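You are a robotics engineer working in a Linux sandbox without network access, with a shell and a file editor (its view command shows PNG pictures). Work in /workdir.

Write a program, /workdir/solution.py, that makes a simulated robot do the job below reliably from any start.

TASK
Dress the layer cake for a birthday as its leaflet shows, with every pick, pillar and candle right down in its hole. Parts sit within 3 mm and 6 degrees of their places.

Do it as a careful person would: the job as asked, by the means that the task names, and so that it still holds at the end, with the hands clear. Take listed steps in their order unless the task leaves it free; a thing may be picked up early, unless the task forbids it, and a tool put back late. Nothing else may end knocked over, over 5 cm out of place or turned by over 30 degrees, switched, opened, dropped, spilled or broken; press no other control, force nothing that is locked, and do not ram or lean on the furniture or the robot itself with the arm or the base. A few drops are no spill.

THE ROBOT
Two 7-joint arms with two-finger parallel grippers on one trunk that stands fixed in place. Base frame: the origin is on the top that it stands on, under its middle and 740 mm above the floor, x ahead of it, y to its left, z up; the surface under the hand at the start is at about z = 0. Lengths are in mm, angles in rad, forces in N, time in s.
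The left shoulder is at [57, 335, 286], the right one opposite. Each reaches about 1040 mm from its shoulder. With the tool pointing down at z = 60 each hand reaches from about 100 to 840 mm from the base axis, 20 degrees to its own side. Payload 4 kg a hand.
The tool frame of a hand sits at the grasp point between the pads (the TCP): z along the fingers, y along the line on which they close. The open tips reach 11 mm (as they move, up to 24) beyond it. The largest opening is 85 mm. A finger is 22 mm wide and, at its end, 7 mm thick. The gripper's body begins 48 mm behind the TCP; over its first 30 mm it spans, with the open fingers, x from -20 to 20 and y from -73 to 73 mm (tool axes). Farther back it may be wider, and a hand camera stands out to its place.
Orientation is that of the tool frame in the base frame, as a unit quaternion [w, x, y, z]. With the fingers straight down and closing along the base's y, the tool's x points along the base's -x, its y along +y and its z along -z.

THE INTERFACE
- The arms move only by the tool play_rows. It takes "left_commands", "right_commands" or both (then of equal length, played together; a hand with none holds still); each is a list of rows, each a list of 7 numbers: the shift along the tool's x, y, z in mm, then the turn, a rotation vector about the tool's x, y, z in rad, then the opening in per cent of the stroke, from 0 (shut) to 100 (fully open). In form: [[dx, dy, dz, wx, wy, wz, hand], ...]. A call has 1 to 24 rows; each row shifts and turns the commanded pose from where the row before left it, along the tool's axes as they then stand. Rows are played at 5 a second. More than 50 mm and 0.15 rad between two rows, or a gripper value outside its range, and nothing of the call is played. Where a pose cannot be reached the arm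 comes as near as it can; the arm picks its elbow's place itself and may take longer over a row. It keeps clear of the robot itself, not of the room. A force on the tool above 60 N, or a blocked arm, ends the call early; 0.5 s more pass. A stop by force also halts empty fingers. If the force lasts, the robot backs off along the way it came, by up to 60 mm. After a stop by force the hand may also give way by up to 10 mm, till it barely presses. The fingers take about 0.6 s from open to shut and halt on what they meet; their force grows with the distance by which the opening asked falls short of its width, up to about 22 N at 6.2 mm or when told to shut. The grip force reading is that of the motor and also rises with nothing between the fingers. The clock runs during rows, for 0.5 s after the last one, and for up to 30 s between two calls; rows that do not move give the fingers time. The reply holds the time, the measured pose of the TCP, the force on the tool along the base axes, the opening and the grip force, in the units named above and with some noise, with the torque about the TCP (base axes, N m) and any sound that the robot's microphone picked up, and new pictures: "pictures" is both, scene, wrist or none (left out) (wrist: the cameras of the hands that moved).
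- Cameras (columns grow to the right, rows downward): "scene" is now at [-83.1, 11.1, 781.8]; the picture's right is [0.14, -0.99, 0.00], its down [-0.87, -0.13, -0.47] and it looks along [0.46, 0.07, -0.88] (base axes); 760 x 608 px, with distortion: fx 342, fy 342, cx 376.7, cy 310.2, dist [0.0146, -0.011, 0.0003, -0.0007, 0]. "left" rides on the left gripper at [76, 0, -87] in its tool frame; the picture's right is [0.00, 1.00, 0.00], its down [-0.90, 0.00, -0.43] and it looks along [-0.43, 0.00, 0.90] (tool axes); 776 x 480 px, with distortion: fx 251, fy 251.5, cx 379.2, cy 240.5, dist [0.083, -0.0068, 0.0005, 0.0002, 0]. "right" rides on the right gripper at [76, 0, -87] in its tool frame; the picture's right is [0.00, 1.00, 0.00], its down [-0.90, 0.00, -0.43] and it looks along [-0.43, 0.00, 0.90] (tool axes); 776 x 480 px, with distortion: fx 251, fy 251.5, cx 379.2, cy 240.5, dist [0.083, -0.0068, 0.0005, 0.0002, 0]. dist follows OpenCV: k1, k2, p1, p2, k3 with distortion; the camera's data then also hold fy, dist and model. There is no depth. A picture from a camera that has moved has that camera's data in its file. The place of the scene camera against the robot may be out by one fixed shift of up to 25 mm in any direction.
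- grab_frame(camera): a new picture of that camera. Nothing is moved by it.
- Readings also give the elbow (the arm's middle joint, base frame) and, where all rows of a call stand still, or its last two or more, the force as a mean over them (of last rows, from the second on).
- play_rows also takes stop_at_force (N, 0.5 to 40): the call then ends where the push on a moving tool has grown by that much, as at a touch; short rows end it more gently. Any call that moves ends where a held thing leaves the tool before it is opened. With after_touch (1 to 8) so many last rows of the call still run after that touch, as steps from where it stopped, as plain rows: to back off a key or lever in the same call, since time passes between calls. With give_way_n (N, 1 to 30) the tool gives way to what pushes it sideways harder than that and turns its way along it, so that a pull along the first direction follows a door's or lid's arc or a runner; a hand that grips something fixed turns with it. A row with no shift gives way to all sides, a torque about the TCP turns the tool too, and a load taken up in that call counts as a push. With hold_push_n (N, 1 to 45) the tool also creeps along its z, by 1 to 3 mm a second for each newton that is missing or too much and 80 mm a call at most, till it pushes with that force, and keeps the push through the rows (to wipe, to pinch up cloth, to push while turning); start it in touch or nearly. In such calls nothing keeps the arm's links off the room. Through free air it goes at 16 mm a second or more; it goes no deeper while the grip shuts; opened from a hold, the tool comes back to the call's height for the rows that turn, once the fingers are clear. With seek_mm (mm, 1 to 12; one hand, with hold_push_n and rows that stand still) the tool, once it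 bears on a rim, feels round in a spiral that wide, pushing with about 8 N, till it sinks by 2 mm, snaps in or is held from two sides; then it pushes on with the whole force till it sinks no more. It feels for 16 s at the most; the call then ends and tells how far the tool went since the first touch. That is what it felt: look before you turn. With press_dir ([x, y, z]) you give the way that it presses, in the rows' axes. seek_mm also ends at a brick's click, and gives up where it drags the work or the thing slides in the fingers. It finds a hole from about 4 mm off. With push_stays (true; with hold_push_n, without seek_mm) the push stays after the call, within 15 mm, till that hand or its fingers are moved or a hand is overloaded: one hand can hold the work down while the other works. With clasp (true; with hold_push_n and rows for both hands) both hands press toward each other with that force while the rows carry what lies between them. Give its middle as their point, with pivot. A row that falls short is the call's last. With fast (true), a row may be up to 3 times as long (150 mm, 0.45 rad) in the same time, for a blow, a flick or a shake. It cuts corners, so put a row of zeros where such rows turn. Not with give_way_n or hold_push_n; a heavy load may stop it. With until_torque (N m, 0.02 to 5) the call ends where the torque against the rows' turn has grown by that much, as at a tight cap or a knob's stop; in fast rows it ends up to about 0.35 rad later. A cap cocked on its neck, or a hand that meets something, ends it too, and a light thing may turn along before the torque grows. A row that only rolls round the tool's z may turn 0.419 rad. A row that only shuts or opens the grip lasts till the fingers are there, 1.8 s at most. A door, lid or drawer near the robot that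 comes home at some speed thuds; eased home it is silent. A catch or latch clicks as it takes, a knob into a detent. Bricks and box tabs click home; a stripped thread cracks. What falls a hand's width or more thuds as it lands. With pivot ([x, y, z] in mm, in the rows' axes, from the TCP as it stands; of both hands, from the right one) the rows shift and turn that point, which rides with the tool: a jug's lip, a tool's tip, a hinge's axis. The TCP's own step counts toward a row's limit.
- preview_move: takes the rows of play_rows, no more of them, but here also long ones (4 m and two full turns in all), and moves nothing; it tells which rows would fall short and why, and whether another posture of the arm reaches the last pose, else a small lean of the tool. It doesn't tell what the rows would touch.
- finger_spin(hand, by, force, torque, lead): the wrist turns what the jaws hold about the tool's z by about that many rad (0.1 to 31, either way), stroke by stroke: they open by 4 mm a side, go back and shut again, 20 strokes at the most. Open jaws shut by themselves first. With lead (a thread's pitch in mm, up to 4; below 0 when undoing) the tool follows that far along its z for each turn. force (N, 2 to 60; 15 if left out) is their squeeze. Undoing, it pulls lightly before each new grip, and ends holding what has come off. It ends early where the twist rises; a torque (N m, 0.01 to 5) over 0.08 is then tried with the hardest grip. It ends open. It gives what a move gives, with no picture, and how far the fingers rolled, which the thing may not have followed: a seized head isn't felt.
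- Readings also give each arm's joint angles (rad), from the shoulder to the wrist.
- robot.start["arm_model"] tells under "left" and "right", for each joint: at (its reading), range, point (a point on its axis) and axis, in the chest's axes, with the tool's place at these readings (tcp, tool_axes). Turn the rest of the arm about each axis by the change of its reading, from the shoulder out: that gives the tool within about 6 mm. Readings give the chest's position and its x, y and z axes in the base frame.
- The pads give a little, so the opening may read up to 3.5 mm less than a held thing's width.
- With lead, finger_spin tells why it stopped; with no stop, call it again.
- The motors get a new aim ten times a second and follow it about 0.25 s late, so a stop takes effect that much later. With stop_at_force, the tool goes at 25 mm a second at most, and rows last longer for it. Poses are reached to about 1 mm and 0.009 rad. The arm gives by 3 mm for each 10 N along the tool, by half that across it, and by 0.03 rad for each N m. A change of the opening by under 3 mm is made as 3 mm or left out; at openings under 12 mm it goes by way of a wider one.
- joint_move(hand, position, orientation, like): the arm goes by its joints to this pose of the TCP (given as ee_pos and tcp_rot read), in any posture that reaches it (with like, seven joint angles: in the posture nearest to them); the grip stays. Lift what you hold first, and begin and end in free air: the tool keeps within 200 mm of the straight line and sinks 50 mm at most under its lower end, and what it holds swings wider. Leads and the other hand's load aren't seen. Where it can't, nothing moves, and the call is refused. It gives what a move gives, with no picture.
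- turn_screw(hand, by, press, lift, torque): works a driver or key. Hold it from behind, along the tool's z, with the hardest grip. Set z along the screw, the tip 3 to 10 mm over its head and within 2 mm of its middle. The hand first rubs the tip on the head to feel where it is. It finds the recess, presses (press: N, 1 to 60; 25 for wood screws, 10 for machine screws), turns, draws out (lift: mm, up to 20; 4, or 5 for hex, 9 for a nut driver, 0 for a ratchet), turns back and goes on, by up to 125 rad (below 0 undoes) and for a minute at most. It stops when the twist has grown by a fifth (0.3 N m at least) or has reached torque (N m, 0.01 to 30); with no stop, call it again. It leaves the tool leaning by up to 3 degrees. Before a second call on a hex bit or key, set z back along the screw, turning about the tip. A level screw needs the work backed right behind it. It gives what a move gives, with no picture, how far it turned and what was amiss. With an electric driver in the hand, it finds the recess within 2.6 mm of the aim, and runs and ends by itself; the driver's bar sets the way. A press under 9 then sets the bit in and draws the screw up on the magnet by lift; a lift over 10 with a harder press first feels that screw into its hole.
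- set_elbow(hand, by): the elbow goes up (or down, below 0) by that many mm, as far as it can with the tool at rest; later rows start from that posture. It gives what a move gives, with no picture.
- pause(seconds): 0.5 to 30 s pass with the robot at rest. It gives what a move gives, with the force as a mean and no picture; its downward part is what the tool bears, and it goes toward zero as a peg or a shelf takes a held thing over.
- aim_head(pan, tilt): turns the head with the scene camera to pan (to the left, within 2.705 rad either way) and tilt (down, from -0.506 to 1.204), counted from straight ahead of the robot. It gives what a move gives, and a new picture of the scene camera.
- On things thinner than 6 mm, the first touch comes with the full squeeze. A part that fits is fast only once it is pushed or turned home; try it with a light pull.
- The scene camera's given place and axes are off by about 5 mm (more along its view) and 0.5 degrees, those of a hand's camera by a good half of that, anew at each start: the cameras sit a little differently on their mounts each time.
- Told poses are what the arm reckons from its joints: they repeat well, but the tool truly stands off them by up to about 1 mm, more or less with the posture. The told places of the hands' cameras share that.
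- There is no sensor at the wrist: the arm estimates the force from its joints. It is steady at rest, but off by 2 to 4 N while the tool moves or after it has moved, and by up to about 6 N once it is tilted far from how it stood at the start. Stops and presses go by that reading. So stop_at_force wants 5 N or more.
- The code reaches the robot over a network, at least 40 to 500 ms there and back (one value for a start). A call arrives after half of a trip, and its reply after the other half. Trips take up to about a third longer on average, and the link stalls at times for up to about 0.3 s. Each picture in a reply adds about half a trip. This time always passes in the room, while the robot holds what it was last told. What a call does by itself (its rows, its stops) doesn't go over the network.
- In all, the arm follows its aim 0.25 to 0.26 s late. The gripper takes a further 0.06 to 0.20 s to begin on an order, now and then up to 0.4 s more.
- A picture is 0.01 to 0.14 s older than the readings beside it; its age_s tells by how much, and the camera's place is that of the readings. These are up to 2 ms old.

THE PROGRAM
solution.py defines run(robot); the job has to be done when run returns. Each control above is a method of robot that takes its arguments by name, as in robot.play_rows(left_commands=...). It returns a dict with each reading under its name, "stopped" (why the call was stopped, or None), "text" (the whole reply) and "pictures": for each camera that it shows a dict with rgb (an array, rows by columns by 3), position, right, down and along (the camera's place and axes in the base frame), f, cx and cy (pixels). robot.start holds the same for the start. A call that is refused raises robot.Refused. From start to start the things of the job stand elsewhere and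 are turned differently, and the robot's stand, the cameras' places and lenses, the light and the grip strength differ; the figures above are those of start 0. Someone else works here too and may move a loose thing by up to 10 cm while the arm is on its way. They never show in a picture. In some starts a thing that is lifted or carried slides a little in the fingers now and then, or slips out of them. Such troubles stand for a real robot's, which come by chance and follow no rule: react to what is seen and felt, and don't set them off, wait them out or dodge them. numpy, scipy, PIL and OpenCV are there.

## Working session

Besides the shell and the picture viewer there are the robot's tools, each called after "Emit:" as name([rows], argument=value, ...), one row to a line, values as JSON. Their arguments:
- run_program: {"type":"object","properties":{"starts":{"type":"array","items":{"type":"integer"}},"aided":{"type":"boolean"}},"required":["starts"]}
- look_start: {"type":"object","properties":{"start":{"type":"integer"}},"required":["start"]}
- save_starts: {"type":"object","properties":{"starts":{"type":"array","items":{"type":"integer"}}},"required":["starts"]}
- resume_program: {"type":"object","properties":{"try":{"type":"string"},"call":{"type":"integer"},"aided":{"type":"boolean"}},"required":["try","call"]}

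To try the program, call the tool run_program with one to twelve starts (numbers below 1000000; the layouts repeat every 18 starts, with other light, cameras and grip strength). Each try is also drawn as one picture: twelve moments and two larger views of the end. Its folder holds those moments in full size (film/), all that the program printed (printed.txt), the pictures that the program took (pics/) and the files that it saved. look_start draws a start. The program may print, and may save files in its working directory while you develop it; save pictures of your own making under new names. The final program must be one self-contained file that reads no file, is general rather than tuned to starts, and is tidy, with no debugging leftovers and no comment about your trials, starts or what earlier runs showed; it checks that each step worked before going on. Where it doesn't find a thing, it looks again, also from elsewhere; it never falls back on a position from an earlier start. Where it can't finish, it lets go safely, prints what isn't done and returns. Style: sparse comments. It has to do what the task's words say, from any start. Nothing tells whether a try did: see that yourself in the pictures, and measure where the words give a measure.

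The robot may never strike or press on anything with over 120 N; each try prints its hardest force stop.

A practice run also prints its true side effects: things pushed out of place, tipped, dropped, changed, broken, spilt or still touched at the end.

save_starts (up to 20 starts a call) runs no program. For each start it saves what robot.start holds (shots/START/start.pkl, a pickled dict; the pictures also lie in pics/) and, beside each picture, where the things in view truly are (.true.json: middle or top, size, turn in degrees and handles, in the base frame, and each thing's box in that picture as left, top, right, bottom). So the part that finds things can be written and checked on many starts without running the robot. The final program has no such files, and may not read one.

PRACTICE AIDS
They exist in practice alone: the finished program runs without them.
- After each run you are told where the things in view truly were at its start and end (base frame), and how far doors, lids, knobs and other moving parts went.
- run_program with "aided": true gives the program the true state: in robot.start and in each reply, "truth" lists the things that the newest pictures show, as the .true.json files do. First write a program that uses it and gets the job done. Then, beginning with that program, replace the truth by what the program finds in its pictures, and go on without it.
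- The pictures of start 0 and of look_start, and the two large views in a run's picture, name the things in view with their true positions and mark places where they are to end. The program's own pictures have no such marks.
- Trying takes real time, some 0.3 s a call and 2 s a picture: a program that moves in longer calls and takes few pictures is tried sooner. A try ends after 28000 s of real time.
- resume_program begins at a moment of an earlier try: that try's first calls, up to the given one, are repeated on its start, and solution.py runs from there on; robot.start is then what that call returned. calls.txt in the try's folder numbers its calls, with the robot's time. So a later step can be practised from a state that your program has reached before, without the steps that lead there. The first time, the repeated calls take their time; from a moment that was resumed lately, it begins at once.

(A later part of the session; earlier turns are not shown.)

```bash
cd /workdir && cat src/g_survey.py
```

```text
# ---------------------------------------------------------------- knowing the table

COUNTS = {PLATE: 1, BIG_RACK: 1, SMALL_RACK: 1, HEXAGON: 3, HIVE: 1, BEE: 6, PILLAR: 3, HOLDER: 3, CANDLE: 3}
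RACK_SEATS = {PILLAR: (BIG_RACK, grid((-52, 52), (-55, 0, 55), 7)),
              CANDLE: (SMALL_RACK, grid((-24, 24), (-50, 0, 50), 6))}
SURFACES = {CAKE: CAKE_TOP, PLATE: PLATE_TOP, BIG_RACK: 42, SMALL_RACK: 28}
SURE = 0.65
# A sign of a thing: its colour at some place and, once that is judged, the merit of its best pose.
Lead = collections.namedtuple("Lead", "kind place strength merit pose level")


def stands_in(part, rack):
    return rack.kind is RACK_SEATS.get(part.kind, [None])[0] and distance(part.pose[:3, 3], [rack]) < -3


class Survey:
    def __init__(self, robot):
        self.robot = robot
        self.things = [Thing(TRUNK, np.eye(4)), Thing(HEAD, np.eye(4))]
        self.arms = [Arm(robot, name, self.things) for name in ("left", "right")]
        self.arms[0].other, self.arms[1].other = self.arms[::-1]
        self.cameras = {name: Camera(name) for name in ("scene", "left", "right")}
        self.views = [View(camera, robot.start["pictures"][name], self.arms) for name, camera in self.cameras.items()]
        self.cake = self.leaflet = self.table = self.last_seen = None
        self.refuted, self.astray = [], set()

    def all(self, kind):
        return [thing for thing in self.things if thing.kind is kind]

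    def around(self, *but):
        """The things that may hide others."""
        return [thing for thing in self.things if thing.kind is not HEAD and thing not in but]

    def add(self, kind, pose):
        self.things.append(Thing(kind, pose))
        return self.things[-1]

    def snap(self, *arms):
        reply = arms[0].call("play_rows", pictures="wrist", **{arm.name + "_commands": [arm.stay()] for arm in arms})
        views = [View(self.cameras[arm.name], reply["pictures"][arm.name], self.arms) for arm in arms]
        record(self, views, reply)  #dev
        return views

    def overview(self):
        reply = self.robot.grab_frame(camera="scene")
        view = View(self.cameras["scene"], reply["pictures"]["scene"], self.arms)
        record(self, [view], reply)  #dev
        return view

    def clear_sight(self):
        """Gets the hands out of the scene camera's sight of the cake."""
        ends = [(-80, 0, 780), self.cake.centre + 250 * Z]
        for arm in self.arms:
            arm.make_way(np.vstack([balls_along(self.cake.centre, end, 110, 12) for end in ends]))

    def aim_camera(self, points, far, slant, arms=None, apart=(), but=(), roll=None):
        """Brings a free hand's camera to aim at the first point and show as many as may be of the others.

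        It looks from about slant degrees off the vertical, and from elsewhere than the views in apart."""
        busy = [arm.bulk(arm.q) for arm in self.arms if arm.held]
        target = points[0]
        lean, bearing, reach = combos(rad(np.arange(4, 75, 13)), rad(np.arange(0, 360, 30)), far * np.array([1, 1.2, 1.45]))
        back = heading(bearing) * np.sin(lean)[:, None] + Z * np.cos(lean)[:, None]
        eyes = target + back * reach[:, None]
        rays = unit(eyes[:, None] - points)[:, :, None] * np.geomspace(4, 200, 18)[:, None]
        probes = points[:, None] + rays
        seen = (distance(probes, self.around(*but), far=3.0) > 1).all(-1)
        for balls in busy:
            seen &= ball_gap(np.insert(probes, 3, 0, -1), balls) > 0
        cost = 1.5 * np.abs(lean - rad(slant)) + 3 * (reach / far - 1) + 3 * ~seen[:, 0]
        if busy:
            # White spikes show best against the cake.
            cost += 3 * (distance(points[:, None] - rays, [t for t in self.things if t.placed]).min(-1) > 0).mean(-1)
        for view in apart:
            cost += 4 * np.maximum((1.0 if busy else 0.6) - norm(back - unit(view.eye - target)), 0)
        rolls = rad(np.arange(0, 360, 30))
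        cameras = frame(eyes[:, None], -back[:, None], heading(rolls)) @ turn("x", -0.36)
        x, y, z = np.moveaxis(apply(inv(cameras), points), -1, 0)
        cost = cost[:, None] + 5 - 5 * ((np.abs(x) < 1.1 * z) & (np.abs(y + 0.35 * z) < 0.45 * z) & seen[:, None]).mean(-1)
        if roll is not None:
            cost = cost + 2 * np.abs(wrap(rolls - roll))
        order = np.argsort(cost.ravel())[:1500]
        poses, cost = (cameras @ inv(CAMERA_IN_HAND)).reshape(-1, 4, 4)[order], cost.ravel()[order]
        options = []
        for arm in arms or [arm for arm in self.arms if not arm.held]:
            hand = arm.hand(poses)[:, ::3]
            free = (height(hand) > TRAVEL_HEIGHT - 10) & (room(hand, arm.obstacles()) > 20)
            for balls in busy:
                free[free] = ball_gap(hand[free], np.vstack([balls[::2] + [0, 0, up, 0] for up in (-50, 0, 50, 100)])) > 30
            totals = cost[free] + 0.6 * arm.awkwardness(poses[free])
            options += [(total, arm, pose) for total, pose in zip(totals, poses[free]) if total < 25]
        failed = []
        for _, arm, pose in sorted(options, key=lambda option: option[0]):
            if len(failed) < 50 and sum(other is arm and norm(place - pose[:3, 3]) < 70 for other, place in failed) < 3:
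                if arm.try_travel(pose[None], bool(busy)):
                    return arm
                failed.append((arm, pose[:3, 3]))
        raise NoWay("there is no place to look from")

    def look(self, points, far=200, slant=20, **options):
        return self.snap(self.aim_camera(points, far, slant, **options))[0]

    def find_cake(self, view):
        """The cake's pose as one view from above tells it, the height included."""
        things = [thing for thing in self.around() if thing.kind in (TRUNK, LEAFLET)]
        poses = upright(*combos(np.arange(100, 650, 10.0), np.arange(-450, 450, 10.0), 0, 0))
        pose = poses[Evidence([view], things).vote(CAKE.dots[:2], poses).argmax()]
        doubt = np.array([20, 20, 20, 0.002, 0.002, 0.3])
        pose = fit(CAKE_SHAPE, pose, [view], things, doubt, spans=(12, 8, 6, 4, 3))[0]
        fits = [fit(CAKE, pose @ turn("z", yaw), [view], things, doubt / 4) for yaw in rad(np.arange(0, 120, 5.0))]
        return max(fits, key=lambda found: found[1] + len(rings_in(view, found[0], [])) / 9 * (found[1] > 0.45))[0]

    def find_leaflet(self, views):
        things = self.around(self.leaflet)
        yaw, ahead, aside = combos(rad(np.arange(-84, 85, 4.0)), np.arange(120, 420, 10.0), np.arange(-300, 301, 12.0))
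        poses = shift(self.cake.pose[:3, 3]) @ turn("z", yaw) @ shift(stack(ahead, aside, 0))
        pose = poses[Evidence(views, things).vote(LEAFLET.dots, poses, 3).argmax()]
        return fit(LEAFLET, pose, views, things, standing(20), exact=0, spans=(16, 12, 8, 6, 4, 3))[0]

    def find_table(self, views):
        """The work place: the table's grey top from its near, right corner to the wall and the next place."""
        fixed = [self.things[0], self.leaflet]
        reach = Floor(0, lambda cells: (distance(cells + 12 * Z, fixed) > -6) & (norm(cells) < 850))
        grey = Evidence(views, self.around()).share("table", 0, reach) > 0.6
        patches, _ = ndimage.label(ndimage.binary_opening(grey, iterations=4))
        wide = (patches > 0) & (np.bincount(patches.ravel())[patches] > 4000)
        axes = turn("z", yaw_of(self.leaflet.pose))
        corner = axes @ shift(np.percentile(apply(inv(axes), reach.points[wide[reach.inside]]), 0.5, axis=0))
        note("  table", corner[:3, 3], (inv(corner) @ self.cake.pose)[:3, 3])  #dev
        self.add(NEXT_PLACE, corner)
        work_place = [Thing(WORK_PLACE, corner)]
        return Floor(0, lambda cells: reach.inside & (distance(cells, work_place) < 0))

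    def calibrate_hand(self, arm):
        views = []
        for far, slant, roll in ((220, 5, 0), (160, 30, 45), (170, 30, 90), (160, 17, 135), (170, 30, 180)):
            top = apply(self.cake.pose, np.vstack([CAKE_TOP * Z, BEE_HOLES]))
            views.append(self.look(top, far, slant, arms=[arm], apart=views, roll=rad(90 + roll * arm.side)))
            if len(views) == 1:
                steps = np.arange(-30, 31, 2.0)
                poses = self.cake.pose @ shift(grid(steps, steps, 0))
                pose = poses[Evidence(views, []).vote(CAKE.dots[:2], poses).argmax()]
                self.cake.pose = fit(CAKE_SHAPE, pose, views, [], standing(8, 0.001), spans=(8, 6, 4, 3))[0]
        cake = max(self.cake.pose @ turn("z", rad([0, 60])), key=lambda pose: sum(len(rings_in(view, pose, [])) for view in views))
        doubt = np.r_[loose(4, 0.007), 20, 20, 0.3, 0.002, 0.002, 0.2]
        cake = calibrate(self.cameras[arm.name], views, cake, [], doubt)
        self.cake.pose = upright(cake[0, 3], cake[1, 3], 0, yaw_of(cake))
        self.cameras[arm.name].doubt = 1.0
        self.views += views

    def get_bearings(self):
        """Finds the cake, the leaflet and the table, and calibrates all cameras on the cake's holes."""
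        def shift_camera(by):
            scene.camera.mount = shift(by @ scene.told[:3, :3]) @ scene.camera.mount

        scene = self.overview()
        self.things[2:], self.views = [], [scene]
        first = self.find_cake(scene)
        shift_camera(-first[2, 3] * Z)
        first[2, 3] = 0
        self.cake = self.add(CAKE, first)
        self.cake.placed = True
        self.leaflet = self.add(LEAFLET, self.find_leaflet([scene]) @ shift(-15 * X))
        for arm in self.arms:
            self.calibrate_hand(arm)
        shift_camera(self.cake.pose[:3, 3] - first[:3, 3])
        calibrate(scene.camera, [scene], self.cake.pose, [], np.r_[loose(25, 0.006), loose(0.01, 1e-4)])
        scene.camera.doubt = 4.0
        self.clear_sight()
        self.views.append(self.overview())
        if self.track_cake(self.views[-1]):
            raise Trouble("the cake was moved while it was measured")
        self.leaflet.pose = self.find_leaflet(self.views)
        self.table = self.find_table(self.views)

    def track_cake(self, view):
        """Follows the cake, with all that is on it, if a view shows that it was moved; tells whether so."""
        def judge(pose):
            self.cake.move_to(pose)
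            pose, match, count = fit(CAKE, pose, [view], self.around(self.cake), standing(5))
            return pose, match * count / (count + 30)

        old = self.cake.pose
        best = stayed = judge(old)
        if stayed[1] < 0.42:
            steps = np.arange(-120, 121, 5.0)
            poses = shift(grid(steps, steps, 0)) @ old
            pose = poses[Evidence([view], self.things[:1]).vote(CAKE.dots[:2], poses).argmax()]
            pose = fit(CAKE_SHAPE, pose, [view], self.things[:1], standing(10), spans=(8, 6, 4, 3))[0]
            best = max((judge(pose @ turn("z", yaw)) for yaw in rad(np.arange(-60, 60, 5.0))), key=lambda pair: pair[1])
        pose, match = best if best[1] > stayed[1] + 0.12 else stayed
        change = untwist(inv(old) @ pose)
        moved = match > 0.33 and norm(change[:3]) > 8
        note("  cake %.2f %.2f" % (stayed[1], best[1]), change[:3], np.degrees(change[5]).round(1), "MOVED" * int(moved))  #dev
        self.cake.move_to(pose if moved else old)
        return moved

    def best_views(self, point, views, most=3):
        things = [thing for thing in self.around() if norm(thing.centre - point) > 12]
        near = point + np.vstack([np.eye(3), -np.eye(3)]) * 6
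        sharp = np.array([view.shows(near, things).mean() * view.scale(point) for view in views])
        return [views[i] for i in np.argsort(-sharp)[:most] if sharp[i] > 0]

    def missing(self):
        return [kind for kind, count in COUNTS.items() if len(self.all(kind)) < count]

    def seated(self, kind):
        """The parts that may stand in their rack."""
        rack_kind, seats = RACK_SEATS[kind]
        for seat in [seat for stand in self.all(rack_kind) for seat in apply(stand.pose, seats)]:
            things = [thing for thing in self.around() if norm(thing.pose[:3, 3] - seat) > 10]
            views = self.best_views(seat + kind.centre, self.views)
            if views and len(things) == len(self.around()):
                pose, match, count = fit(kind, shift(seat), views, things, standing(3, 0.01))
                vote = np.mean([agreement(kind, pose, view, things)[0] for view in views])
                yield Lead(kind, seat + kind.centre + 20 * Z, vote, merit_of(match, vote, count), pose, None)

    def resting(self, kind, support, fresh):
        """The things that may rest on a support, or else on the table; those in the fresh views are judged."""
        floor, things = self.table, self.rivals(kind)
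        if support:
            floor = Floor(support.pose[2, 3] + SURFACES[support.kind], lambda cells: distance(cells - Z, [support]) < 6 * (kind is BEE))
        evidence = Evidence(self.views, things, floor.level)
        colour, radius, spot, _, rests = SPOTTING[kind]
        level = floor.level + (spot if rests[0][0] == 0 else min(radius, 9))
        found = []
        for place, strength in evidence.spots(colour, radius, level, floor)[:2 * COUNTS[kind] + 5]:
            sharp = evidence.sharpness(place + ring(0, radius / 2, 6)).mean(1)
            merit, pose = 0, None
            if sharp[-fresh:].max() > min(0.75, 9 / radius) and distance(place, found) > 1:
                merit, pose = identify(kind, place, floor.level, evidence, things)
                if merit > 0 and norm(floor.points[:, :2] - Thing(kind, pose).centre[:2]).min() > 4:
                    merit = 0
                found += [Thing(kind, pose)] * int(merit > 0.55)
            yield Lead(kind, place, strength * (0.3 if sharp.max() > 1 else 1), merit, pose, floor.level)

    def rivals(self, kind):
        """The things whose room a new one can't have; a holder gives way, as it may be a pillar's end."""
        return [thing for thing in self.around() if kind is not PILLAR or thing.kind is not HOLDER]

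    def clashes(self, thing):
        others = [other for other in self.rivals(thing.kind) if other is not thing]
        inside = distance(apply(thing.pose, thing.kind.balls[:, :3]), [t for t in others if t.kind not in SURFACES]) < -1
        return distance(np.array([thing.centre, thing.spot]), others).max() < 2 or inside.mean() > 0.25

    def find(self, anywhere, fresh):
        """Adds the unknown things that the last, fresh views show; returns the leads that want a closer look."""
        open_leads = []
        for tier in ((PLATE, BIG_RACK), (SMALL_RACK, HEXAGON, HIVE), (BEE,), (PILLAR,), (HOLDER, CANDLE)):
            leads = []
            for kind in [kind for kind in tier if kind in self.missing()]:
                supports = [thing for thing in self.things if anywhere and kind in STEMS and thing.kind in SURFACES]
                leads += [lead for support in [None] + supports for lead in self.resting(kind, support, fresh)]
                leads += self.seated(kind) if kind in RACK_SEATS else []
            for lead in sorted(leads, key=lambda lead: -lead.merit):
                thing = Thing(lead.kind, lead.pose)
                doubts = sum(lead.kind is kind and norm(lead.place - place) < 25 for kind, place in self.refuted)
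                if lead.merit > 0.2: note("  cand", lead.kind.name, round(lead.merit, 2), thing.centre.round(), lead.pose[2, 2].round(2))  #dev
                if lead.merit > 0.36 + 0.15 * doubts and lead.kind in self.missing() and not self.clashes(thing):
                    thing.level, thing.merit = lead.level, lead.merit
                    thing.views = self.best_views(thing.centre, self.views)
                    self.things.append(thing)
            open_leads += leads
            self.things[:] = [t for t in self.things if t.kind is not HOLDER or t.placed or not self.clashes(t)]
        return [lead for lead in open_leads
                if lead.kind in self.missing() and lead.strength > 0 and distance(lead.place, self.around()) > 0]

    def explore(self, leads, tried):
        """Looks at the most promising place: one with a lead, or one that no view shows well."""
        points = self.table.points[::7] + 8 * Z
        points = points[distance(points, self.around()) > 5]
        weight = 1e-4 + np.exp(-(Evidence(self.views, self.around()).sharpness(points).max(0) / 0.45) ** 2)
        points = np.vstack([points] + [lead.place for lead in leads])
        weight = np.append(weight, [600 * (lead.strength + lead.merit) ** 2 + 3000 * ramp(lead.merit, 0.22, 0.3) for lead in leads])
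        if self.last_seen is not None:
            weight *= 0.05 + 2 / (1 + (norm(points[:, :2] - self.last_seen[:2]) / 130) ** 3)
        known = np.array([thing.centre for thing in self.things if thing.kind in COUNTS or thing is self.cake])
        weight /= (1 + (norm(points[:, None] - known).min(1) / 220) ** 4) * (1 + (norm(points) / 620) ** 8)
        for place in tried:
            weight *= 0.15 + 0.85 * ramp(norm(points - place), 20, 80)
        points = points[self.arms[0].random.choice(len(points), 300, p=weight / weight.sum())]
        apart = norm(points[:, None] - points)
        best = ((apart < 130).sum(1) + (apart < 10).sum(1)).argmax()
        tried.append(points[best])
        earlier = [view for view in self.views[-6:] if view.scale(points[best]) > 0.9]
        note("  explore", points[best].round(), [kind.name for kind in self.missing()])  #dev
        return self.look(np.vstack([points[best], points[apart[best] < 200][:40]]), 200, 10, apart=earlier)

    def search(self, kinds, looks, anywhere):
        """Looks round till all things of some kinds are known; tells whether they are."""
        tried, fresh = [], len(self.views)
        while True:
            leads = self.find(anywhere, fresh)
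            if not set(kinds) & set(self.missing()) or len(tried) >= looks:
                return not set(kinds) & set(self.missing())
            with contextlib.suppress(NoWay):
                view = self.explore(leads, tried)
                scene = self.overview()
                if self.track_cake(scene):
                    self.views = []
                self.review(view)
                self.views += [scene, view] if len(tried) % 4 == 0 or not self.views else [view]
            fresh = 1

    def forget(self, thing, place):
        """Gives up a thing that may now be near some place, what stands in it, and the pictures that show where it was."""
        for part in [part for part in self.things if part is thing or stands_in(part, thing)]:
            self.things.remove(part)
            self.astray.add(part.kind)
        self.last_seen, self.views = place, []

    def lose(self, thing):
        note("  lost", thing.kind.name, thing.centre)  #dev
        self.refuted.append((thing.kind, thing.centre))
        self.forget(thing, thing.centre)

    def has_outline(self, thing, view):
        """Whether a view shows a thing's outline, as it does also in the shade."""
        return fit(thing.kind, thing.pose, [view], self.around(thing), standing(2))[1] > 0.55 - 0.15 * (thing.kind not in STEMS)

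    def review(self, view, *but):
        """Forgets the loose things that a view shows to be gone."""
        for thing in self.around(*but):
            if thing.kind in COUNTS and thing in self.things and not thing.placed and view.scale(thing.centre) > 0.7:
                vote, shown = agreement(thing.kind, thing.pose, view, self.around(thing))
                least = -0.2 if any(weight < 0 for _, _, weight in thing.kind.dots) else -0.8
                if shown > 0.7 and vote < least and not self.has_outline(thing, view):
                    self.lose(thing)
                elif shown > 0.5 and thing.merit < SURE and not self.reconsider(thing, view):
                    self.forget(thing, thing.centre)

    def reconsider(self, thing, view):
        """Tries all the ways in which a part may lie, with one more view; tells whether it is there."""
        if thing.level is None or thing.kind not in STEMS:
            return True
        things = self.around(thing)
        unmoved = agreement(thing.kind, thing.pose, view, things)[0] > -0.3 or self.has_outline(thing, view)
        views = [view] + [other for other in thing.views if unmoved and other is not view][:3]
        merit, pose = identify(thing.kind, thing.spot, thing.level, Evidence(views, things, thing.level), things, [thing.pose])
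        note("  anew", thing.kind.name, thing.centre.round(), "%.2f -> %.2f" % (thing.merit, merit), change(thing.pose, pose, thing.kind) if merit else "")  #dev
        if merit > 0.28:
            thing.pose, thing.merit, thing.views = pose, merit, self.best_views(thing.spot, views)
        return merit > 0.28

    def refit(self, thing, views, doubt=4.0):
        """Fits a thing to fresh views; tells whether they bear it out."""
        kind, things = thing.kind, self.around(thing)
        doubt = standing(doubt, 0.004 if thing.placed else 0.3)
        pose, match, count = fit(kind, thing.pose, views, things, doubt)
        vote, shown = max((agreement(kind, pose, view, things) for view in views), key=lambda pair: pair[1])
        note("  refit", kind.name, "match %.2f n %d vote %.2f shown %.2f" % (match, count, vote, shown), change(thing.pose, pose, kind))  #dev
        if count < 20:
            return vote > -0.3 or match > 0.55
        unmoved = norm(Thing(kind, pose).centre - thing.centre) < 5
        familiar = unmoved and match > 0.5 and any(view.scale(thing.centre) > 0.9 for view in thing.views)
        thing.merit = max((match + vote) / 2, familiar * (thing.merit - 0.03))
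        if match < 0.3 or match < 0.45 and thing.merit < 0.2 and not thing.placed:
            return False
        thing.views = views + thing.views[:2] if unmoved and not thing.placed else views
        thing.move_to(fit(kind, pose, thing.views, things, doubt, spans=(2, 1.2, 0.8))[0])
        return True

    def fit_grip(self, arm, views):
        """How a part sits in the hand, also after it has slid there, and how well the views bear that out."""
        kind, things = arm.held.kind, self.around(arm.held)
        grip = squared(kind, arm.grip, arm.width)
        pads = frame((finger_reach(arm.width) - 6) * Z, grip[:3, 2], np.cross(Y, grip[:3, 2]))
        carriers = [view.tools[arm.name] @ pads for view in views]
        doubt = np.array([2, 0.5, 2, 0.03, 0.08, 0.005 if has_flats(kind, arm.width) else 0.1])
        rolls = (0, -0.12, 0.12, -0.24, 0.24, -0.36, 0.36) if is_askew(kind, arm.width) else (0,)
        across, along, pitch, roll = combos((0, -5, 5), (0, -5, 5, -10), (0, -0.25, 0.25), rolls)
        oddness = (across != 0) * 1 + (along != 0) + (pitch != 0) + (roll != 0)
        slides = shift(stack(across, 0, along)) @ turn("y", pitch) @ turn("x", roll)
        found = (0, grip, 0)
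        for i in np.argsort(oddness)[:36]:
            if found[0] > 0.68 - 0.05 * oddness[i]:
                break
            pose, match, count = fit(SQUEEZED_HEXAGON if kind is HEXAGON else kind, slides[i] @ inv(pads) @ grip,
                                     views, things, doubt, carriers, len(views))
            if not i: first = match  #dev
            found = max(found, (match * count / (count + 5) - 0.03 * oddness[i], pads @ pose, count), key=lambda one: one[0])
        note("  grip", kind.name, "match %.2f (%.2f) n %d" % (found[0], first, found[2]), change(grip, found[1], kind), "w %.1f" % arm.width)  #dev
        return found[1], found[0]
```

```bash
cd /workdir && wc -c src/h_job.py; head -c 28000 src/h_job.py
```

```text
19757 src/h_job.py
# ---------------------------------------------------------------- the job

def seats(kind, mouths, yaw=0.0):
    return upright(*(mouths - DEPTH[kind] * Z).T, np.arctan2(mouths[:, 1], mouths[:, 0]) + yaw)


# The leaflet's steps: the kind of part, what bears it, and its poses on that.
STEPS = [(BEE, CAKE, seats(BEE, BEE_HOLES, np.pi / 2)),
         (PILLAR, CAKE, seats(PILLAR, PILLAR_HOLES + 0.6 * Z)),
         (PLATE, CAKE, seats(PLATE, grid(0, 0, CAKE_TOP + 51.6), np.pi / 3)),
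         (HEXAGON, PLATE, seats(HEXAGON, CELLS + 4.5 * Z)),
         (HIVE, PLATE, seats(HIVE, grid(0, 0, 73))),
         (HOLDER, HEXAGON, seats(HOLDER, grid(0, 0, HEX_TOP))),
         (CANDLE, HOLDER, seats(CANDLE, grid(0, 0, 33)))]
# The openings by which the fingers close on a soft cake.
GENTLY = (52, 48.5, 45)
# Where to try, around the measured place, for a hole that was missed.
PROBES = np.vstack([np.zeros((2, 3)), ring(0, 1.2, 4)])
HOVER = 25


def misplacement(kind, pose, seat):
    """How far a part is off its seat, where 1 is the most that may pass."""
    middle = shift(kind.centre)
    error = untwist(inv(seat @ middle) @ pose @ middle)
    note("  off", error[:3], np.degrees(error[3:]))  #dev
    lean = 0.055 if kind in (PLATE, HEXAGON) else 0.17
    return max(norm(error[:2]) / 3, abs(error[2]) / 2.8, norm(error[3:5]) / lean, bool(kind.symmetry) * abs(error[5]) / 0.09)


class Job(Survey):
    seat_in_doubt = False
    spared = None

    def confirm(self, thing, view):
        """Measures a loose part and its neighbours anew."""
        there = self.refit(thing, [view])
        if thing.merit < SURE - 0.1 and thing.level is not None and thing.kind in STEMS:
            there = self.reconsider(thing, view)
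        if not there:
            self.lose(thing)
            for rack in [rack for rack in self.things if stands_in(thing, rack)]:
                self.forget(rack, rack.centre)
            raise Trouble(f"the {thing.kind.name} is not where it was")
        self.review(view, thing, *[rack for rack in self.things if stands_in(thing, rack)])
        for other in self.around(thing):
            if other.kind in COUNTS and not other.placed and distance(thing.centre, [other]) < 50:
                if not self.refit(other, [view], 2.0) and other.kind not in STEMS and not stands_in(thing, other):
                    self.forget(other, other.centre)
                    raise Trouble(f"the {other.kind.name} has been moved")
        self.views.append(view)
        self.find(False, 1)

    def inspect(self, thing):
        """Looks at a part till it has been seen well from two sides."""
        for _ in range(2):
            close = [view for view in thing.views if view.scale(thing.centre) > 0.9]
            ways = np.array([unit(view.eye - thing.centre) for view in close]).reshape(-1, 3)
            if close and (thing.kind not in STEMS or thing.merit > SURE - 0.1 and (ways @ ways.T).min() < 0.92):
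                return
            near = np.vstack([thing.centre, apply(thing.pose, thing.kind.balls[::5, :3])])
            self.confirm(thing, self.look(near, 170, 25, apart=close, but=[thing]))

    def pick(self, thing, seat):
        """Takes a part up; returns the arm that has it. One that can't be had where it lies is pushed away."""
        with contextlib.suppress(NoWay):
            self.inspect(thing)
        stubborn = thing.level == 0 and thing.failures % 4 == 0
        for arm, goal, width, use in () if stubborn else pick_plans(self.arms, thing, seat, self.spared):
            arm.opening = width + PLAY
            if arm.try_travel(np.array([arm.above(goal, 75), goal])):
                break
        else:
            self.push_free(thing)
            raise Trouble(f"the {thing.kind.name} can't be gripped where it is")
        planned = inv(goal) @ thing.pose
        note("  plan", arm.name, use, "w", width, "gap %.1f" % lane(goal, width, arm.obstacles(thing)), goal[:3, 2], planned[:3, 3], planned[:3, 2])  #dev
        for level in (75, 35):
            arm.move(shift(level * Z) @ goal, 20, stop_at_force=10)
            self.confirm(thing, self.snap(arm)[0])
            goal = follow(goal, planned, thing)
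            if lane(goal, width, arm.obstacles(thing)) < 0.3 or norm(untwist(inv(arm.pose) @ goal)[3:]) > 0.25:
                raise NoWay(f"the {thing.kind.name} lies otherwise than it seemed")
        arm.move(shift(12 * Z) @ goal, 5, stop_at_force=7)
        aim = arm.settle(goal, 12, 0.7)
        arm.follow(line(arm.aim, aim, 2.5), stop_at_force=6)
        arm.settle(goal, 0, 0.35, 2)
        for opening in GENTLY if thing.kind is HEXAGON else [0]:
            arm.set_opening(opening)
        note("  closed", arm.width, untwist(inv(goal) @ arm.pose)[:3], arm.force, truth(thing))  #dev
        if not max(width - 5, 2) < arm.width < width + 4 and thing.kind is not HEXAGON:
            arm.set_opening(width + PLAY)
            self.lose(thing)
            raise Trouble(f"the fingers missed the {thing.kind.name}")
        arm.hold(thing, use)
        arm.follow(line(aim, shift(45 * Z) @ aim, 8))
        arm.rise()
        self.check_hold(arm)
        return arm

    def push_free(self, wanted):
        """Pushes a part out of a corner of the table with shut fingers; a part that lies against it goes first."""
        heap = [thing for thing in self.around(wanted) if thing.kind in STEMS and thing.level == 0
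                and room(place_balls(thing.pose, thing.kind.balls), [wanted]) < 8] + [wanted]
        for thing, arm, way in (plan for part in heap if part.level == 0 for plan in push_plans(self.arms, part, self.table)):
            arm.opening = 0
            if arm.try_travel(np.array([arm.above(way[0]), *way])):
                break
        else:
            raise NoWay(f"the {wanted.kind.name} can't be got at")
        note("  push", thing.kind.name, arm.name, way[2][:3, 2], way[3][:3, 3] - way[2][:3, 3])  #dev
        arm.move(way[0], 20, stop_at_force=10)
        self.confirm(thing, self.snap(arm)[0])
        if room(arm.hand(way[2]), [thing]) < 1:
            raise NoWay(f"the {thing.kind.name} lies otherwise than it seemed")
        try:
            arm.follow(polyline([arm.pose, way[1], shift(15 * Z) @ way[2]], 8), stop_at_force=8)
            aim = arm.settle(way[2], 15, 0.8)
            arm.follow(line(arm.aim, aim, 2.5), stop_at_force=6)
            for part in [part for part in heap if part in self.things]:
                self.forget(part, wanted.centre + (way[3][:3, 3] - way[2][:3, 3]) * (thing is wanted))
            arm.follow(line(aim, aim @ inv(way[2]) @ way[3], 4), stop_at_force=6)
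        finally:
            lifted = shift((way[1][2, 3] - arm.pose[2, 3]) * Z) @ arm.pose
            arm.follow(polyline([arm.pose, lifted, lifted @ shift(-70 * Z)], 15))

    def check_hold(self, arm):
        thing = arm.held
        gone = arm.width < 2
        if thing.kind is HEXAGON:
            views = self.snap(arm)
            gone = (agreement(HEXAGON, thing.pose, views[0], self.around(thing))[0] < 0
                    and self.fit_grip(arm, views)[1] < 0.45)
        if gone:
            note("  GONE", truth(thing))  #dev
            arm.held = None
            self.forget(thing, thing.centre)
            raise Trouble(f"the {thing.kind.name} has left the fingers")

    def measure_grip(self, arm, views):
        grip, match = self.fit_grip(arm, views)
        if match < 0.3 + 0.1 * (arm.held.kind is HEXAGON):
            raise Trouble(f"the {arm.held.kind.name} can't be made out in the hand")
        arm.grip, arm.held.pose = grip, arm.pose @ grip

    def hand_over(self, giver):
        thing, taker = giver.held, giver.other
        width = TOP_GRIP[thing.kind][1]

        def grips():
            free = receiving_grips(thing.kind, giver.grip, giver.width)
            if not len(free):
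                raise NoWay(f"the other hand can't get at the {thing.kind.name}")
            return free

        def ways(give, take):
            return np.array([give, give @ shift(-70 * Z)]), np.array([take @ shift(-60 * Z), take])

        taker.opening = width + 2 * PLAY
        for give, take in meetings(giver, taker, grips(), self.cake):
            out, into = ways(give, take)
            if taker.posture_for(into) is not None and giver.try_travel(out):
                break
        else:
            raise NoWay("the hands find no place to meet")
        if not taker.try_travel(into, True):
            taker.travel(into)
            giver.travel(out, True)
        for standoff in (30, 0):
            self.check_hold(giver)
            self.measure_grip(giver, self.snap(taker, giver))
            options = thing.pose @ grips()
            take = options[norm(untwist(inv(take) @ options)[:, 3:]).argmin()]
            taker.move(take @ shift(-standoff * Z), 6, stop_at_force=8)
        taker.settle(take, 0, 0.7)
        taker.set_opening(0)
        note("  taken", taker.width, taker.force, giver.force, truth(thing))  #dev
        if taker.width < width - 6:
            taker.set_opening(width + 2 * PLAY)
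            raise Trouble(f"the {taker.name} hand missed the {thing.kind.name}")
        giver.held = None
        giver.set_opening(giver.width + 14)
        taker.hold(thing, "place")
        giver.move(giver.pose @ shift(-70 * Z), 15)
        self.check_hold(taker)
        return taker

    def align(self, view, base):
        """Shifts a view so that it shows a thing where that is known to be."""
        seen = fit(base.kind, base.pose, [view], self.around(base), loose(1.5, 0.001), spans=(3, 2, 1.2, 0.8))[0]
        view.told = shift(base.pose[:3, 3] - seen[:3, 3]) @ view.told
        note("  side off", base.pose[:3, 3] - seen[:3, 3])  #dev

    def both_views(self, arm, base):
        """Pictures from both hands, made to agree on the thing that is to bear a part."""
        own, side = self.snap(arm, arm.other)
        if not self.refit(base, [own], 1.0):
            raise Trouble(f"the {base.kind.name} is not where it was")
        self.align(side, base)
        return [own, side]

    def sight(self, arm, base, seat):
        """Measures the held part and its seat; returns the hand's pose with the part on that."""
        self.measure_grip(arm, self.both_views(arm, base))
        return nearest(arm.held, base.pose @ seat) @ inv(arm.grip)

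    def line_up(self, arm, base, seat, goal):
        thing = arm.held
        for _ in range(3):
            arm.move(shift((DEPTH[thing.kind] + HOVER) * Z) @ goal, 8)
            last, goal = goal, self.sight(arm, base, seat)
            if lane(goal, TOP_GRIP[thing.kind][1], arm.obstacles()) < 0:
                raise Trouble(f"the {thing.kind.name} has slid in the fingers")
            step = untwist(inv(last) @ goal)
            if norm(step[:3]) < 2 and norm(step[3:]) < 0.04:
                break
        return goal

    def insert(self, arm, base, seat):
        thing = arm.held
        kind, depth = thing.kind, DEPTH[thing.kind]
        goals = placings(arm, arm.grip, thing, base.pose @ seat)
        if not any(arm.try_travel(np.array([arm.above(goal, depth + 60), goal])) for goal in goals):
            raise NoWay(f"the {kind.name} can't be brought to its place")
        self.check_hold(arm)
        own = self.snap(arm)[0]
        if not self.refit(base, [own]):
            raise Trouble(f"the {base.kind.name} is not where it was")
        goal = nearest(thing, base.pose @ seat) @ inv(arm.grip)
        arm.move(shift((depth + HOVER) * Z) @ goal, 5, stop_at_force=8)
        mouth = (base.pose @ seat)[:3, 3] + depth * Z
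        self.aim_camera(mouth + np.array([14, 5, 22, 32, 42])[:, None] * Z, 160, 56, apart=[own], but=[thing])
        self.seat_in_doubt = True
        for probe in PROBES:
            goal = self.line_up(arm, base, seat, goal)
            arm.move(shift(probe + (depth + 5) * Z) @ goal, 5)
            aim = arm.settle(shift(probe) @ goal, depth + 5, 0.35)
            note("  tip", truth(thing))  #dev
            if arm.lower(aim, depth, kind is HEXAGON) < 2.1:
                return self.release(arm)
            arm.follow(line(arm.aim, shift((depth + 12) * Z) @ aim, 6))
            if is_askew(kind, arm.width):
                arm.use = "move"
                break
        raise Trouble(f"the {kind.name} does not go into its place")

    def release(self, arm):
        thing, arm.held = arm.held, None
        thing.views, thing.level = [], None
        arm.set_opening(max(arm.width, TOP_GRIP[thing.kind][1]) + PLAY)
        arm.follow(line(arm.aim, shift(45 * Z) @ arm.aim, 9))

    def check_seat(self, kind, base, seat, views):
        """Notes what the views show on a seat; tells whether that is its part, right down."""
        goal = base.pose @ seat
        supposed = [thing for thing in self.all(kind) if not thing.placed and norm(thing.pose[:3, 3] - goal[:3, 3]) < 30]
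        for thing in supposed:
            self.forget(thing, thing.centre)
        merit, pose = 0, goal
        for up in np.arange(0, DEPTH[kind] + 3, 4.5):
            if merit < 0.55:
                found, match, count = fit(kind, shift(up * Z) @ goal, views, self.around(), loose(2, 0.08), exact=2)
                merit, pose = max((merit, pose), (match * count / (count + 8) - 0.05 * (up > 0), found), key=lambda one: one[0])
        note("  seated %.2f n %d" % (merit, count), truth(Thing(kind, pose)))  #dev
        if merit < 0.33:
            return False
        thing = self.add(kind, pose)
        thing.failures = sum(other.failures for other in supposed)
        if misplacement(kind, pose, goal) < 0.95 + 0.05 * thing.failures:
            thing.pose, thing.placed = upright(*pose[:2, 3], goal[2, 3], yaw_of(pose)), True
            base.riders.append(thing)
            self.seat_in_doubt, self.spared = False, None
        return thing.placed

    def check_seat_again(self, kind, base, seat):
        self.seat_in_doubt = False
        near = apply(base.pose @ seat, np.vstack([kind.centre + DEPTH[kind] / 2 * Z, kind.balls[::5, :3]]))
        loose_parts = [thing for thing in self.all(kind) if not thing.placed]
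        views = [self.look(near, 170, 30, but=loose_parts)]
        self.refit(base, views)
        views.append(self.look(near, 170, 50, apart=views, but=loose_parts))
        self.align(views[1], base)
        return self.check_seat(kind, base, seat, views)

    def put_down(self, arm):
        """Lays the held part on a free place of the table."""
        thing = arm.held
        spots = self.table.points[::23]
        costs = norm(spots - self.cake.pose[:3, 3]) / 150 + crampedness(spots, thing, arm.obstacles())
        lying = shift(-thing.centre) @ thing.pose
        if arm.pose[2, 2] > -0.45:
            lying = turn("y", np.pi) @ arm.grip
        parts = shift(spots[np.argsort(costs)[:30]])[:, None] @ turn("z", rad(np.arange(0, 360, 30))) @ lying
        poses = parts.reshape(-1, 4, 4) @ inv(arm.grip)
        poses = shift((0.5 - height(arm.hand(poses[0]))) * Z) @ poses
        poses = poses[room(arm.hand(poses), arm.obstacles()) > 15]
        for goal in poses[np.argsort(arm.awkwardness(poses))[:30]]:
            if arm.try_travel(np.array([arm.above(goal), goal])):
                arm.move(shift(15 * Z) @ goal, 5, stop_at_force=8)
                arm.play(line(arm.aim, goal, 1.5), stop_at_force=5)
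                self.forget(thing, thing.centre)
                self.release(arm)
                return arm.rise()
        raise NoWay(f"there is no free place for the {thing.kind.name}")

    def recover(self):
        """Brings both hands into free air and out of the scene camera's sight of the cake."""
        for arm in self.arms:
            if arm.other.held and norm(arm.other.held.centre - arm.pose[:3, 3]) < 55:
                arm.move(arm.pose @ shift(-70 * Z), 15)
        for arm in self.arms:
            arm.rise()
            if arm.held:
                self.check_hold(arm)
        if self.cake:
            self.clear_sight()

    def choose(self, kind):
        """The part to take next: one that has got onto the cake, or else the one with the most room."""
        if self.astray & set(self.missing()):
            self.search(self.astray, 3, True)
        self.astray = set()
        if kind in self.missing():
            self.search([kind, RACK_SEATS.get(kind, [kind])[0]], 16, True)
        parts = [thing for thing in self.all(kind) if not thing.placed]
        if not parts:
            self.refuted.clear()
            raise Trouble(f"no {kind.name} is to be seen")
        thing = max(parts, key=lambda part: (distance(part.centre, self.around(part)) - 100 * part.failures
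                                             + 600 * (part.centre[2] > CAKE_TOP - 10)))
        note("==", kind.name, truth(thing))  #dev
        thing.failures += 1
        return thing

    def mount(self, kind, base, seat):
        self.views = [self.overview()]
        self.track_cake(self.views[0])
        arm = next((arm for arm in self.arms if arm.held), None)
        if not arm and self.seat_in_doubt and self.check_seat_again(kind, base, seat):
            return
        arm = arm or self.pick(self.choose(kind), base.pose @ seat)
        arm.tries += 1
        if arm.use == "move" or arm.tries > 2:
            self.spared = arm if arm.use == "place" else None
            self.put_down(arm)
            raise Trouble(f"the {kind.name} has to be gripped anew")
        if arm.use == "hand over":
            arm = self.hand_over(arm)
        self.insert(arm, base, seat)
        if not self.check_seat(kind, base, seat, self.both_views(arm, base)):
            raise Trouble(f"the {kind.name} does not sit in its place")

    def insist(self, action, tries):
        """Tries a step till it works, and leaves the hands in free air."""
        for _ in range(tries):
            try:
                for arm in self.arms:
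                    arm.rise()
                return action()
            except (Trouble, ValueError, IndexError) as trouble:
                last = trouble
                note("!! ", trouble if isinstance(trouble, Trouble) else traceback.format_exc())  #dev
            for _ in range(3):
                with contextlib.suppress(Trouble):
                    self.recover()
                    break
        raise Trouble(last)

    def finish(self):
        """Leaves both hands empty and clear of the cake."""
        for arm in self.arms:
            if arm.held:
                self.put_down(arm)
        self.recover()


def follow(goal, planned, thing):
    """The grip that keeps its place on a part whose pose has been measured anew."""
    part = thing.pose if thing.kind.symmetry else frame(thing.pose[:3, 3], thing.pose[:3, 2], (goal @ planned)[:3, 0])
    moved = part @ inv(planned)
    return shift(Z * max(goal[2, 3] - moved[2, 3], 0) * (goal[2, 3] < 32)) @ moved


def nearest(thing, seat):
    """The seat, turned by the part's symmetry to where the part stands now."""
    angle = yaw_of(inv(seat) @ thing.pose)
    return seat @ turn("z", angle - (wrap(angle, 2 * np.pi / thing.kind.symmetry) if thing.kind.symmetry else 0))


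def run(robot):
    job = Job(robot)
    watch(job)  #dev
    done = 0
    try:
        job.insist(job.get_bearings, 4)
        job.insist(lambda: job.search(COUNTS, 14, False), 3)
        surveyed(job)  #dev
        for kind, bearer, poses in STEPS:
            for base in job.all(bearer):
                for seat in poses:
                    job.insist(lambda: job.mount(kind, base, seat), 30)
            done += 1
    except Trouble as trouble:
        print(f"Not done: {', '.join(step[0].name for step in STEPS[done:])} ({trouble}).")
    with contextlib.suppress(Trouble):
        job.insist(job.finish, 3)
```

View /workdir/runs/027_start131/film.png

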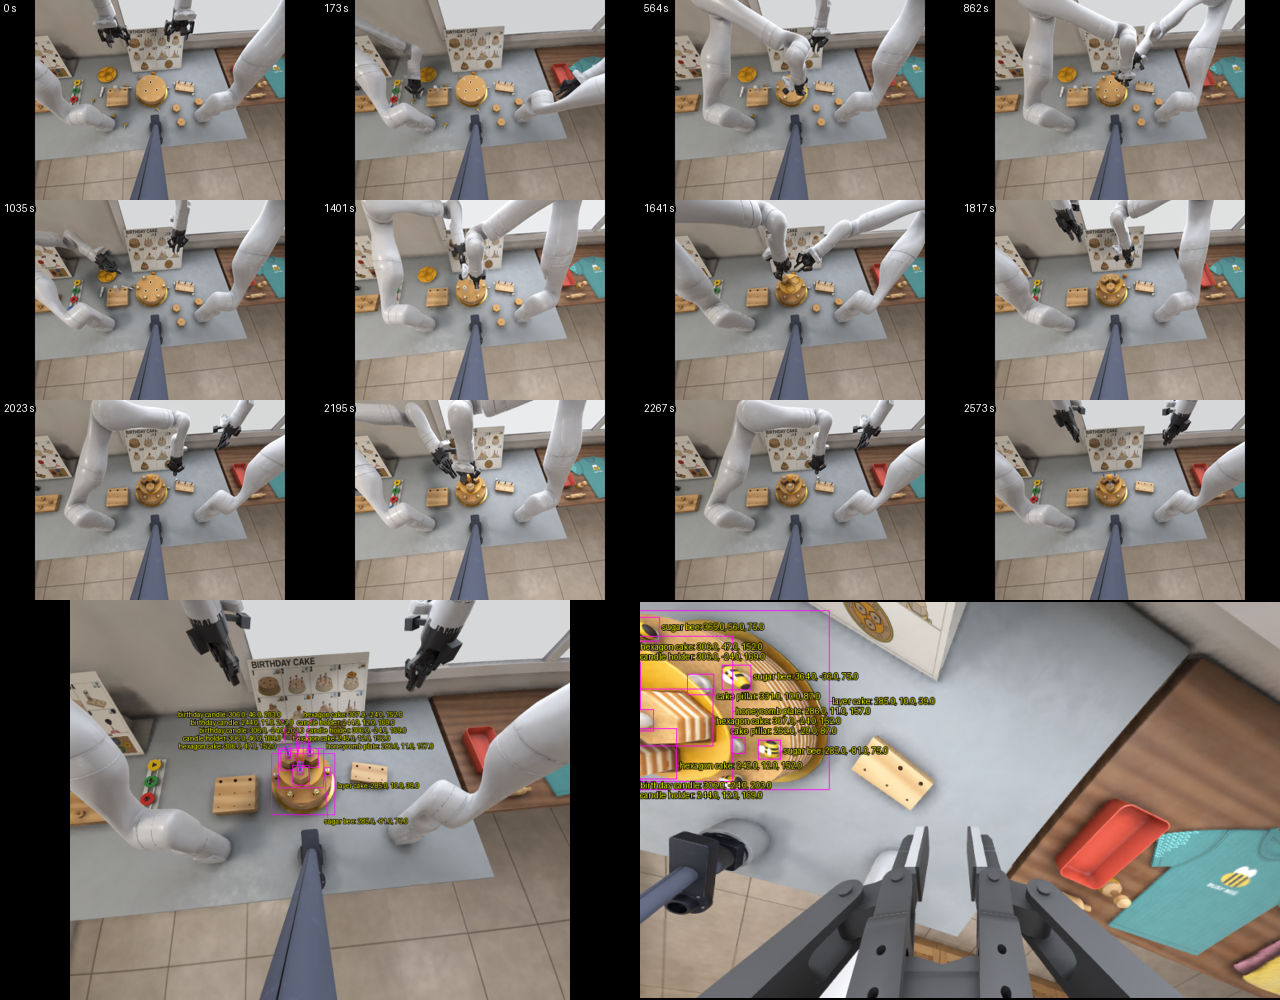

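```bash
cd /workdir && cat build.py && cat xlog.py && cat t/r8.py; sed -n '/^1440/,/^1480/p' runs/027_start131/log.txt | head -5; awk '$1>=1425 && $1<=1500' runs/027_start131/log.txt | cut -c1-170
```

```text
import glob,sys,re
src=''.join(open(f).read() for f in sorted(glob.glob('/workdir/src/[a-y]_*.py')))
dev=src+'\n\n'+open('/workdir/xlog.py').read()
open('/workdir/lib.py','w').write(dev)
mode=sys.argv[1] if len(sys.argv)>1 else ''
if mode=='dev': open('/workdir/solution.py','w').write(dev+''.join(open(f).read() for f in sys.argv[2:]))
if mode=='final': open('/workdir/solution.py','w').write(''.join(l for l in src.splitlines(True) if not l.rstrip().endswith('#dev')).rstrip('\n')+'\n')
import pickle,time,traceback,os
np.set_printoptions(precision=1,suppress=True,linewidth=200)
DEV=dict(job=None,truth=[],t=0,log=None,n=0,calls=0,quiet=False)
def note(*a):
    s=' '.join(str(x) for x in a)
    if DEV['log']: DEV['log'].write('%4d %3d %3d %s\n'%(DEV['t'],DEV['calls'],DEV['n'],s)); DEV['log'].flush()
    elif not DEV['quiet']: print(s)
def kname(kind): return next(k for k,v in globals().items() if v is kind)
def record(S,views,reply):
    if not DEV['log']: return
    for w in views:
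        d={k:v for k,v in vars(w).items() if k not in('rgb','colours','camera','raw')}
        d.update(camera=w.camera.name,jpg=cv2.imencode('.jpg',w.raw[...,::-1],[cv2.IMWRITE_JPEG_QUALITY,97,cv2.IMWRITE_JPEG_SAMPLING_FACTOR,cv2.IMWRITE_JPEG_SAMPLING_FACTOR_444])[1])
        st=dict(view=d,cams={k:dict(vars(c)) for k,c in S.cameras.items()},things=[(kname(t.kind),t.pose.copy(),t.placed) for t in S.things],
                arms=[dict(pose=a.pose,q=a.q,width=a.width,grip=a.grip,held=S.things.index(a.held) if a.held in S.things else None) for a in S.arms],truth=reply.get('truth'),t=DEV['t'])
        with open('views.pkl','ab') as f: pickle.dump(st,f)
        DEV['n']+=1
def change(a,b,kind):
    return 'd %s %s'%(apply(b,kind.centre[None])[0]-apply(a,kind.centre[None])[0],np.degrees(a[:3,:3]@untwist(inv(a)@b)[3:]))
def truth(th):
    c=th.centre; s='at %s yaw %.0f tilt %.0f'%(c,np.degrees(yaw_of(th.pose)),np.degrees(np.arccos(th.pose[2,2].clip(-1,1))))
    tr=[t for t in DEV['truth'] or [] if t['name'].split()[-1]==th.kind.name.split()[-1] and t['name']!='layer cake']
    if tr:
        t=min(tr,key=lambda t:norm(c-t['centre']))
        if norm(c-t['centre'])<40: s+=' TRUE %s yaw %s tilt %s'%(np.array(t['centre'])-c,t['yaw'],t['tilt'])
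    return s
class Spy:
    def __init__(s,r): s.r=r; s.Refused=r.Refused; s.start=r.start
    def __getattr__(s,k):
        def f(**a):
            try: o=getattr(s.r,k)(**a)
            except s.Refused as e: note('REFUSED',k,e); raise
            DEV['calls']+=1; DEV['t']=o.get('time',DEV['t'])
            if o.get('truth'): DEV['truth']=o['truth']
            with open('calls.pkl','ab') as fh: pickle.dump(dict(n=DEV['calls'],k=k,a=a,o={x:o[x] for x in o if x not in('pictures','truth','text','arm_model')},aims=[x.aim for x in DEV['job'].arms]),fh)
            if DEV['calls']>=DEV.get('limit',1e9): raise KeyboardInterrupt
            if o.get('stopped'):
                note('STOP',k,o['stopped'][:90])
                if 'blocked' in o['stopped'] or 'force' in o['stopped'] and 'asked' not in o['stopped']:
                    note('   at',{x:o[x] for x in o if x.endswith(('ee_pos','angles','ft_force'))},{x:a[x] for x in a if x in('position','like')})
                    DEV['job'].overview()
            for l in o.get('text','').splitlines():
                if l.lower().startswith(('sound','heard','microphone')) or 'thud' in l: note('SOUND',l[:150])
            return o
        return f
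def watch(job):
    DEV.update(job=job,log=open('log.txt','w'))
    job.robot=Spy(job.robot)
    for a in job.arms: a.robot=job.robot
    record(job,job.views,job.robot.start)
def surveyed(job):
    note('SURVEYED missing',[k.name for k in job.missing()],'cpu',round(time.process_time()))
    for c in job.cameras.values(): note(c.name,untwist(c.mount)*[1,1,1,1e3,1e3,1e3])
    if os.path.exists('/workdir/ONLY_SURVEY'): raise Trouble('survey only')
    _insist=job.insist
    def insist(action,tries):
        try: return _insist(action,tries)
        except Trouble as e:
            note('GAVE UP',e)
            if sum(t.placed for t in job.things)>7 or any(t.placed for t in job.all(PILLAR)) or all(t.placed for t in job.all(BEE)) and len(job.all(BEE))==6: raise
            DEV['gaveup']=DEV.get('gaveup',0)+1
            if DEV['gaveup']>2: raise
    if DEV['truth']: job.insist=insist
"""end-state deviations from the last truths of a run"""
import sys,glob,re; sys.path.insert(0,'/workdir')
from hv import *
def ends(f):
    D=stream(f+'/views.pkl'); T=[st['truth'] for st in D if st['truth']]
    cake=next(t for tr in T[::-1] for t in tr if t['name']=='layer cake'); C=upright(*cake['centre'][:2],0,rad(cake['yaw']))
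    last=T[-1]; out={}
    def dev(name,zs,places):
        best={}
        for tr in T[len(T)//6:]:
            ck=next((t for t in tr if t['name']=='layer cake'),None)
            for t in tr:
                if ck and name in t['name'] and abs(t['centre'][2]-zs)<4:
                    C=upright(*ck['centre'][:2],0,rad(ck['yaw'])); d=norm(apply(C,places)[:,:2]-t['centre'][:2]); k=d.argmin()
                    if d[k]<8: best[k]=(d[k],t['centre'][2]-zs,t['tilt'],t['yaw']-ck['yaw'])
        return best
    res=[]
    for name,z,pl in (('bee',75,ring(0,92,12)),('pillar',87,ring(0,46,12)),('plate',157,ring(0,0,1)),('hexagon',152,ring(0,41.5,12)),('beehive',196,ring(0,0,1)),('holder',169,ring(0,41.5,12)),('birthday',203,ring(0,41.5,12))):
        b=dev(name if name!='bee' else 'sugar bee',z,pl)
        if b:
            v=np.array(list(b.values())); s='%s %d: %.1f z%d t%d'%(name[:4] if name!='beehive' else 'hive',len(b),v[:,0].max(),np.abs(v[:,1]).max(),v[:,2].max())
            if name in('bee','plate','hexagon'): s+=' y%d'%np.abs((v[:,3]+15)%30-15).max()
            res.append(s)
    print(f[-12:],' | '.join(res))
for pat in sys.argv[1:]:
    for f in sorted(glob.glob('/workdir/runs/'+pat)): ends(f)
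1425 854 199   refit plate match 0.57 n 370 vote 0.73 shown 1.00 d [-1.6  1.8 -0. ] [-0.  -0.  -0.8]
1427 855 199   plan left place w 12 gap 15.0 [-0. -0. -1.] [-0.   0.  64.5] [-0.  0. -1.]
1429 857 200   refit plate match 0.59 n 328 vote 0.58 shown 0.93 d [ 0.2 -0.5 -0. ] [0.  0.  0.1]
1433 859 201   refit plate match 0.58 n 352 vote 0.69 shown 0.87 d [ 0.2 -0.  -0. ] [-0.   0.   0.1]
1436 861 201    settle 1 [0.1 0.6 0.1]
1438 863 201    settle 1 [0.2 0.2 0.3]
1439 864 201   closed 11.8 [0.1 0.1 0.3] [-1.9 -0.2  0.1] at [482.6 372.2  36.4] yaw 88 tilt 0 TRUE [ 0.4 -1.2  0.6] yaw 58.0 tilt 0
1448 868 202   refit cake match 0.21 n 85 vote 0.49 shown 0.38 d [-0.8 -0.5 -0. ] [ 0. -0.  0.]
1448 868 202 !!  the cake is not where it was
1451 870 203   cake 0.45 0.45 [ 1.   0.3 -0. ] -2.0 
1455 872 204   refit cake match 0.18 n 82 vote 0.49 shown 0.38 d [-0.2 -0.4 -0. ] [0. 0. 0.]
1455 872 204 !!  the cake is not where it was
1459 874 205   cake 0.45 0.45 [ 1.   0.3 -0. ] -2.1 
1468 877 205 STOP play_rows stopped in row 8 (left hand): the force on the tool changed by as much as was asked; the c
1472 880 205 !!  the plate has to be gripped anew
1472 881 206   cake 0.45 0.45 [ 0.8  0.4 -0. ] -2.2 
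1472 881 206   cand plate 0.55 [501. 340.  36.] 1.0
1472 881 206 == plate at [500.8 340.2  36.5] yaw 30 tilt 0 TRUE [-0.8  0.8  0.5] yaw 120.0 tilt 0
1483 885 207   refit plate match 0.58 n 362 vote 0.62 shown 0.99 d [-1.1  0.5 -0. ] [-0.   0.   0.1]
1490 887 207   plan right place w 12 gap 15.0 [ 0.5  0.1 -0.9] [24.8 -0.  59.4] [-0.5  0.  -0.9]
1492 889 208   refit plate match 0.49 n 371 vote 0.85 shown 0.97 d [-0.2 -0.  -0. ] [0.  0.  0.1]
1495 891 209   refit plate match 0.54 n 379 vote 0.87 shown 1.00 d [-0.1  0.1 -0. ] [ 0.   0.  -0.1]
1498 893 209    settle 1 [ 0.3 -0.1  0.5]
```

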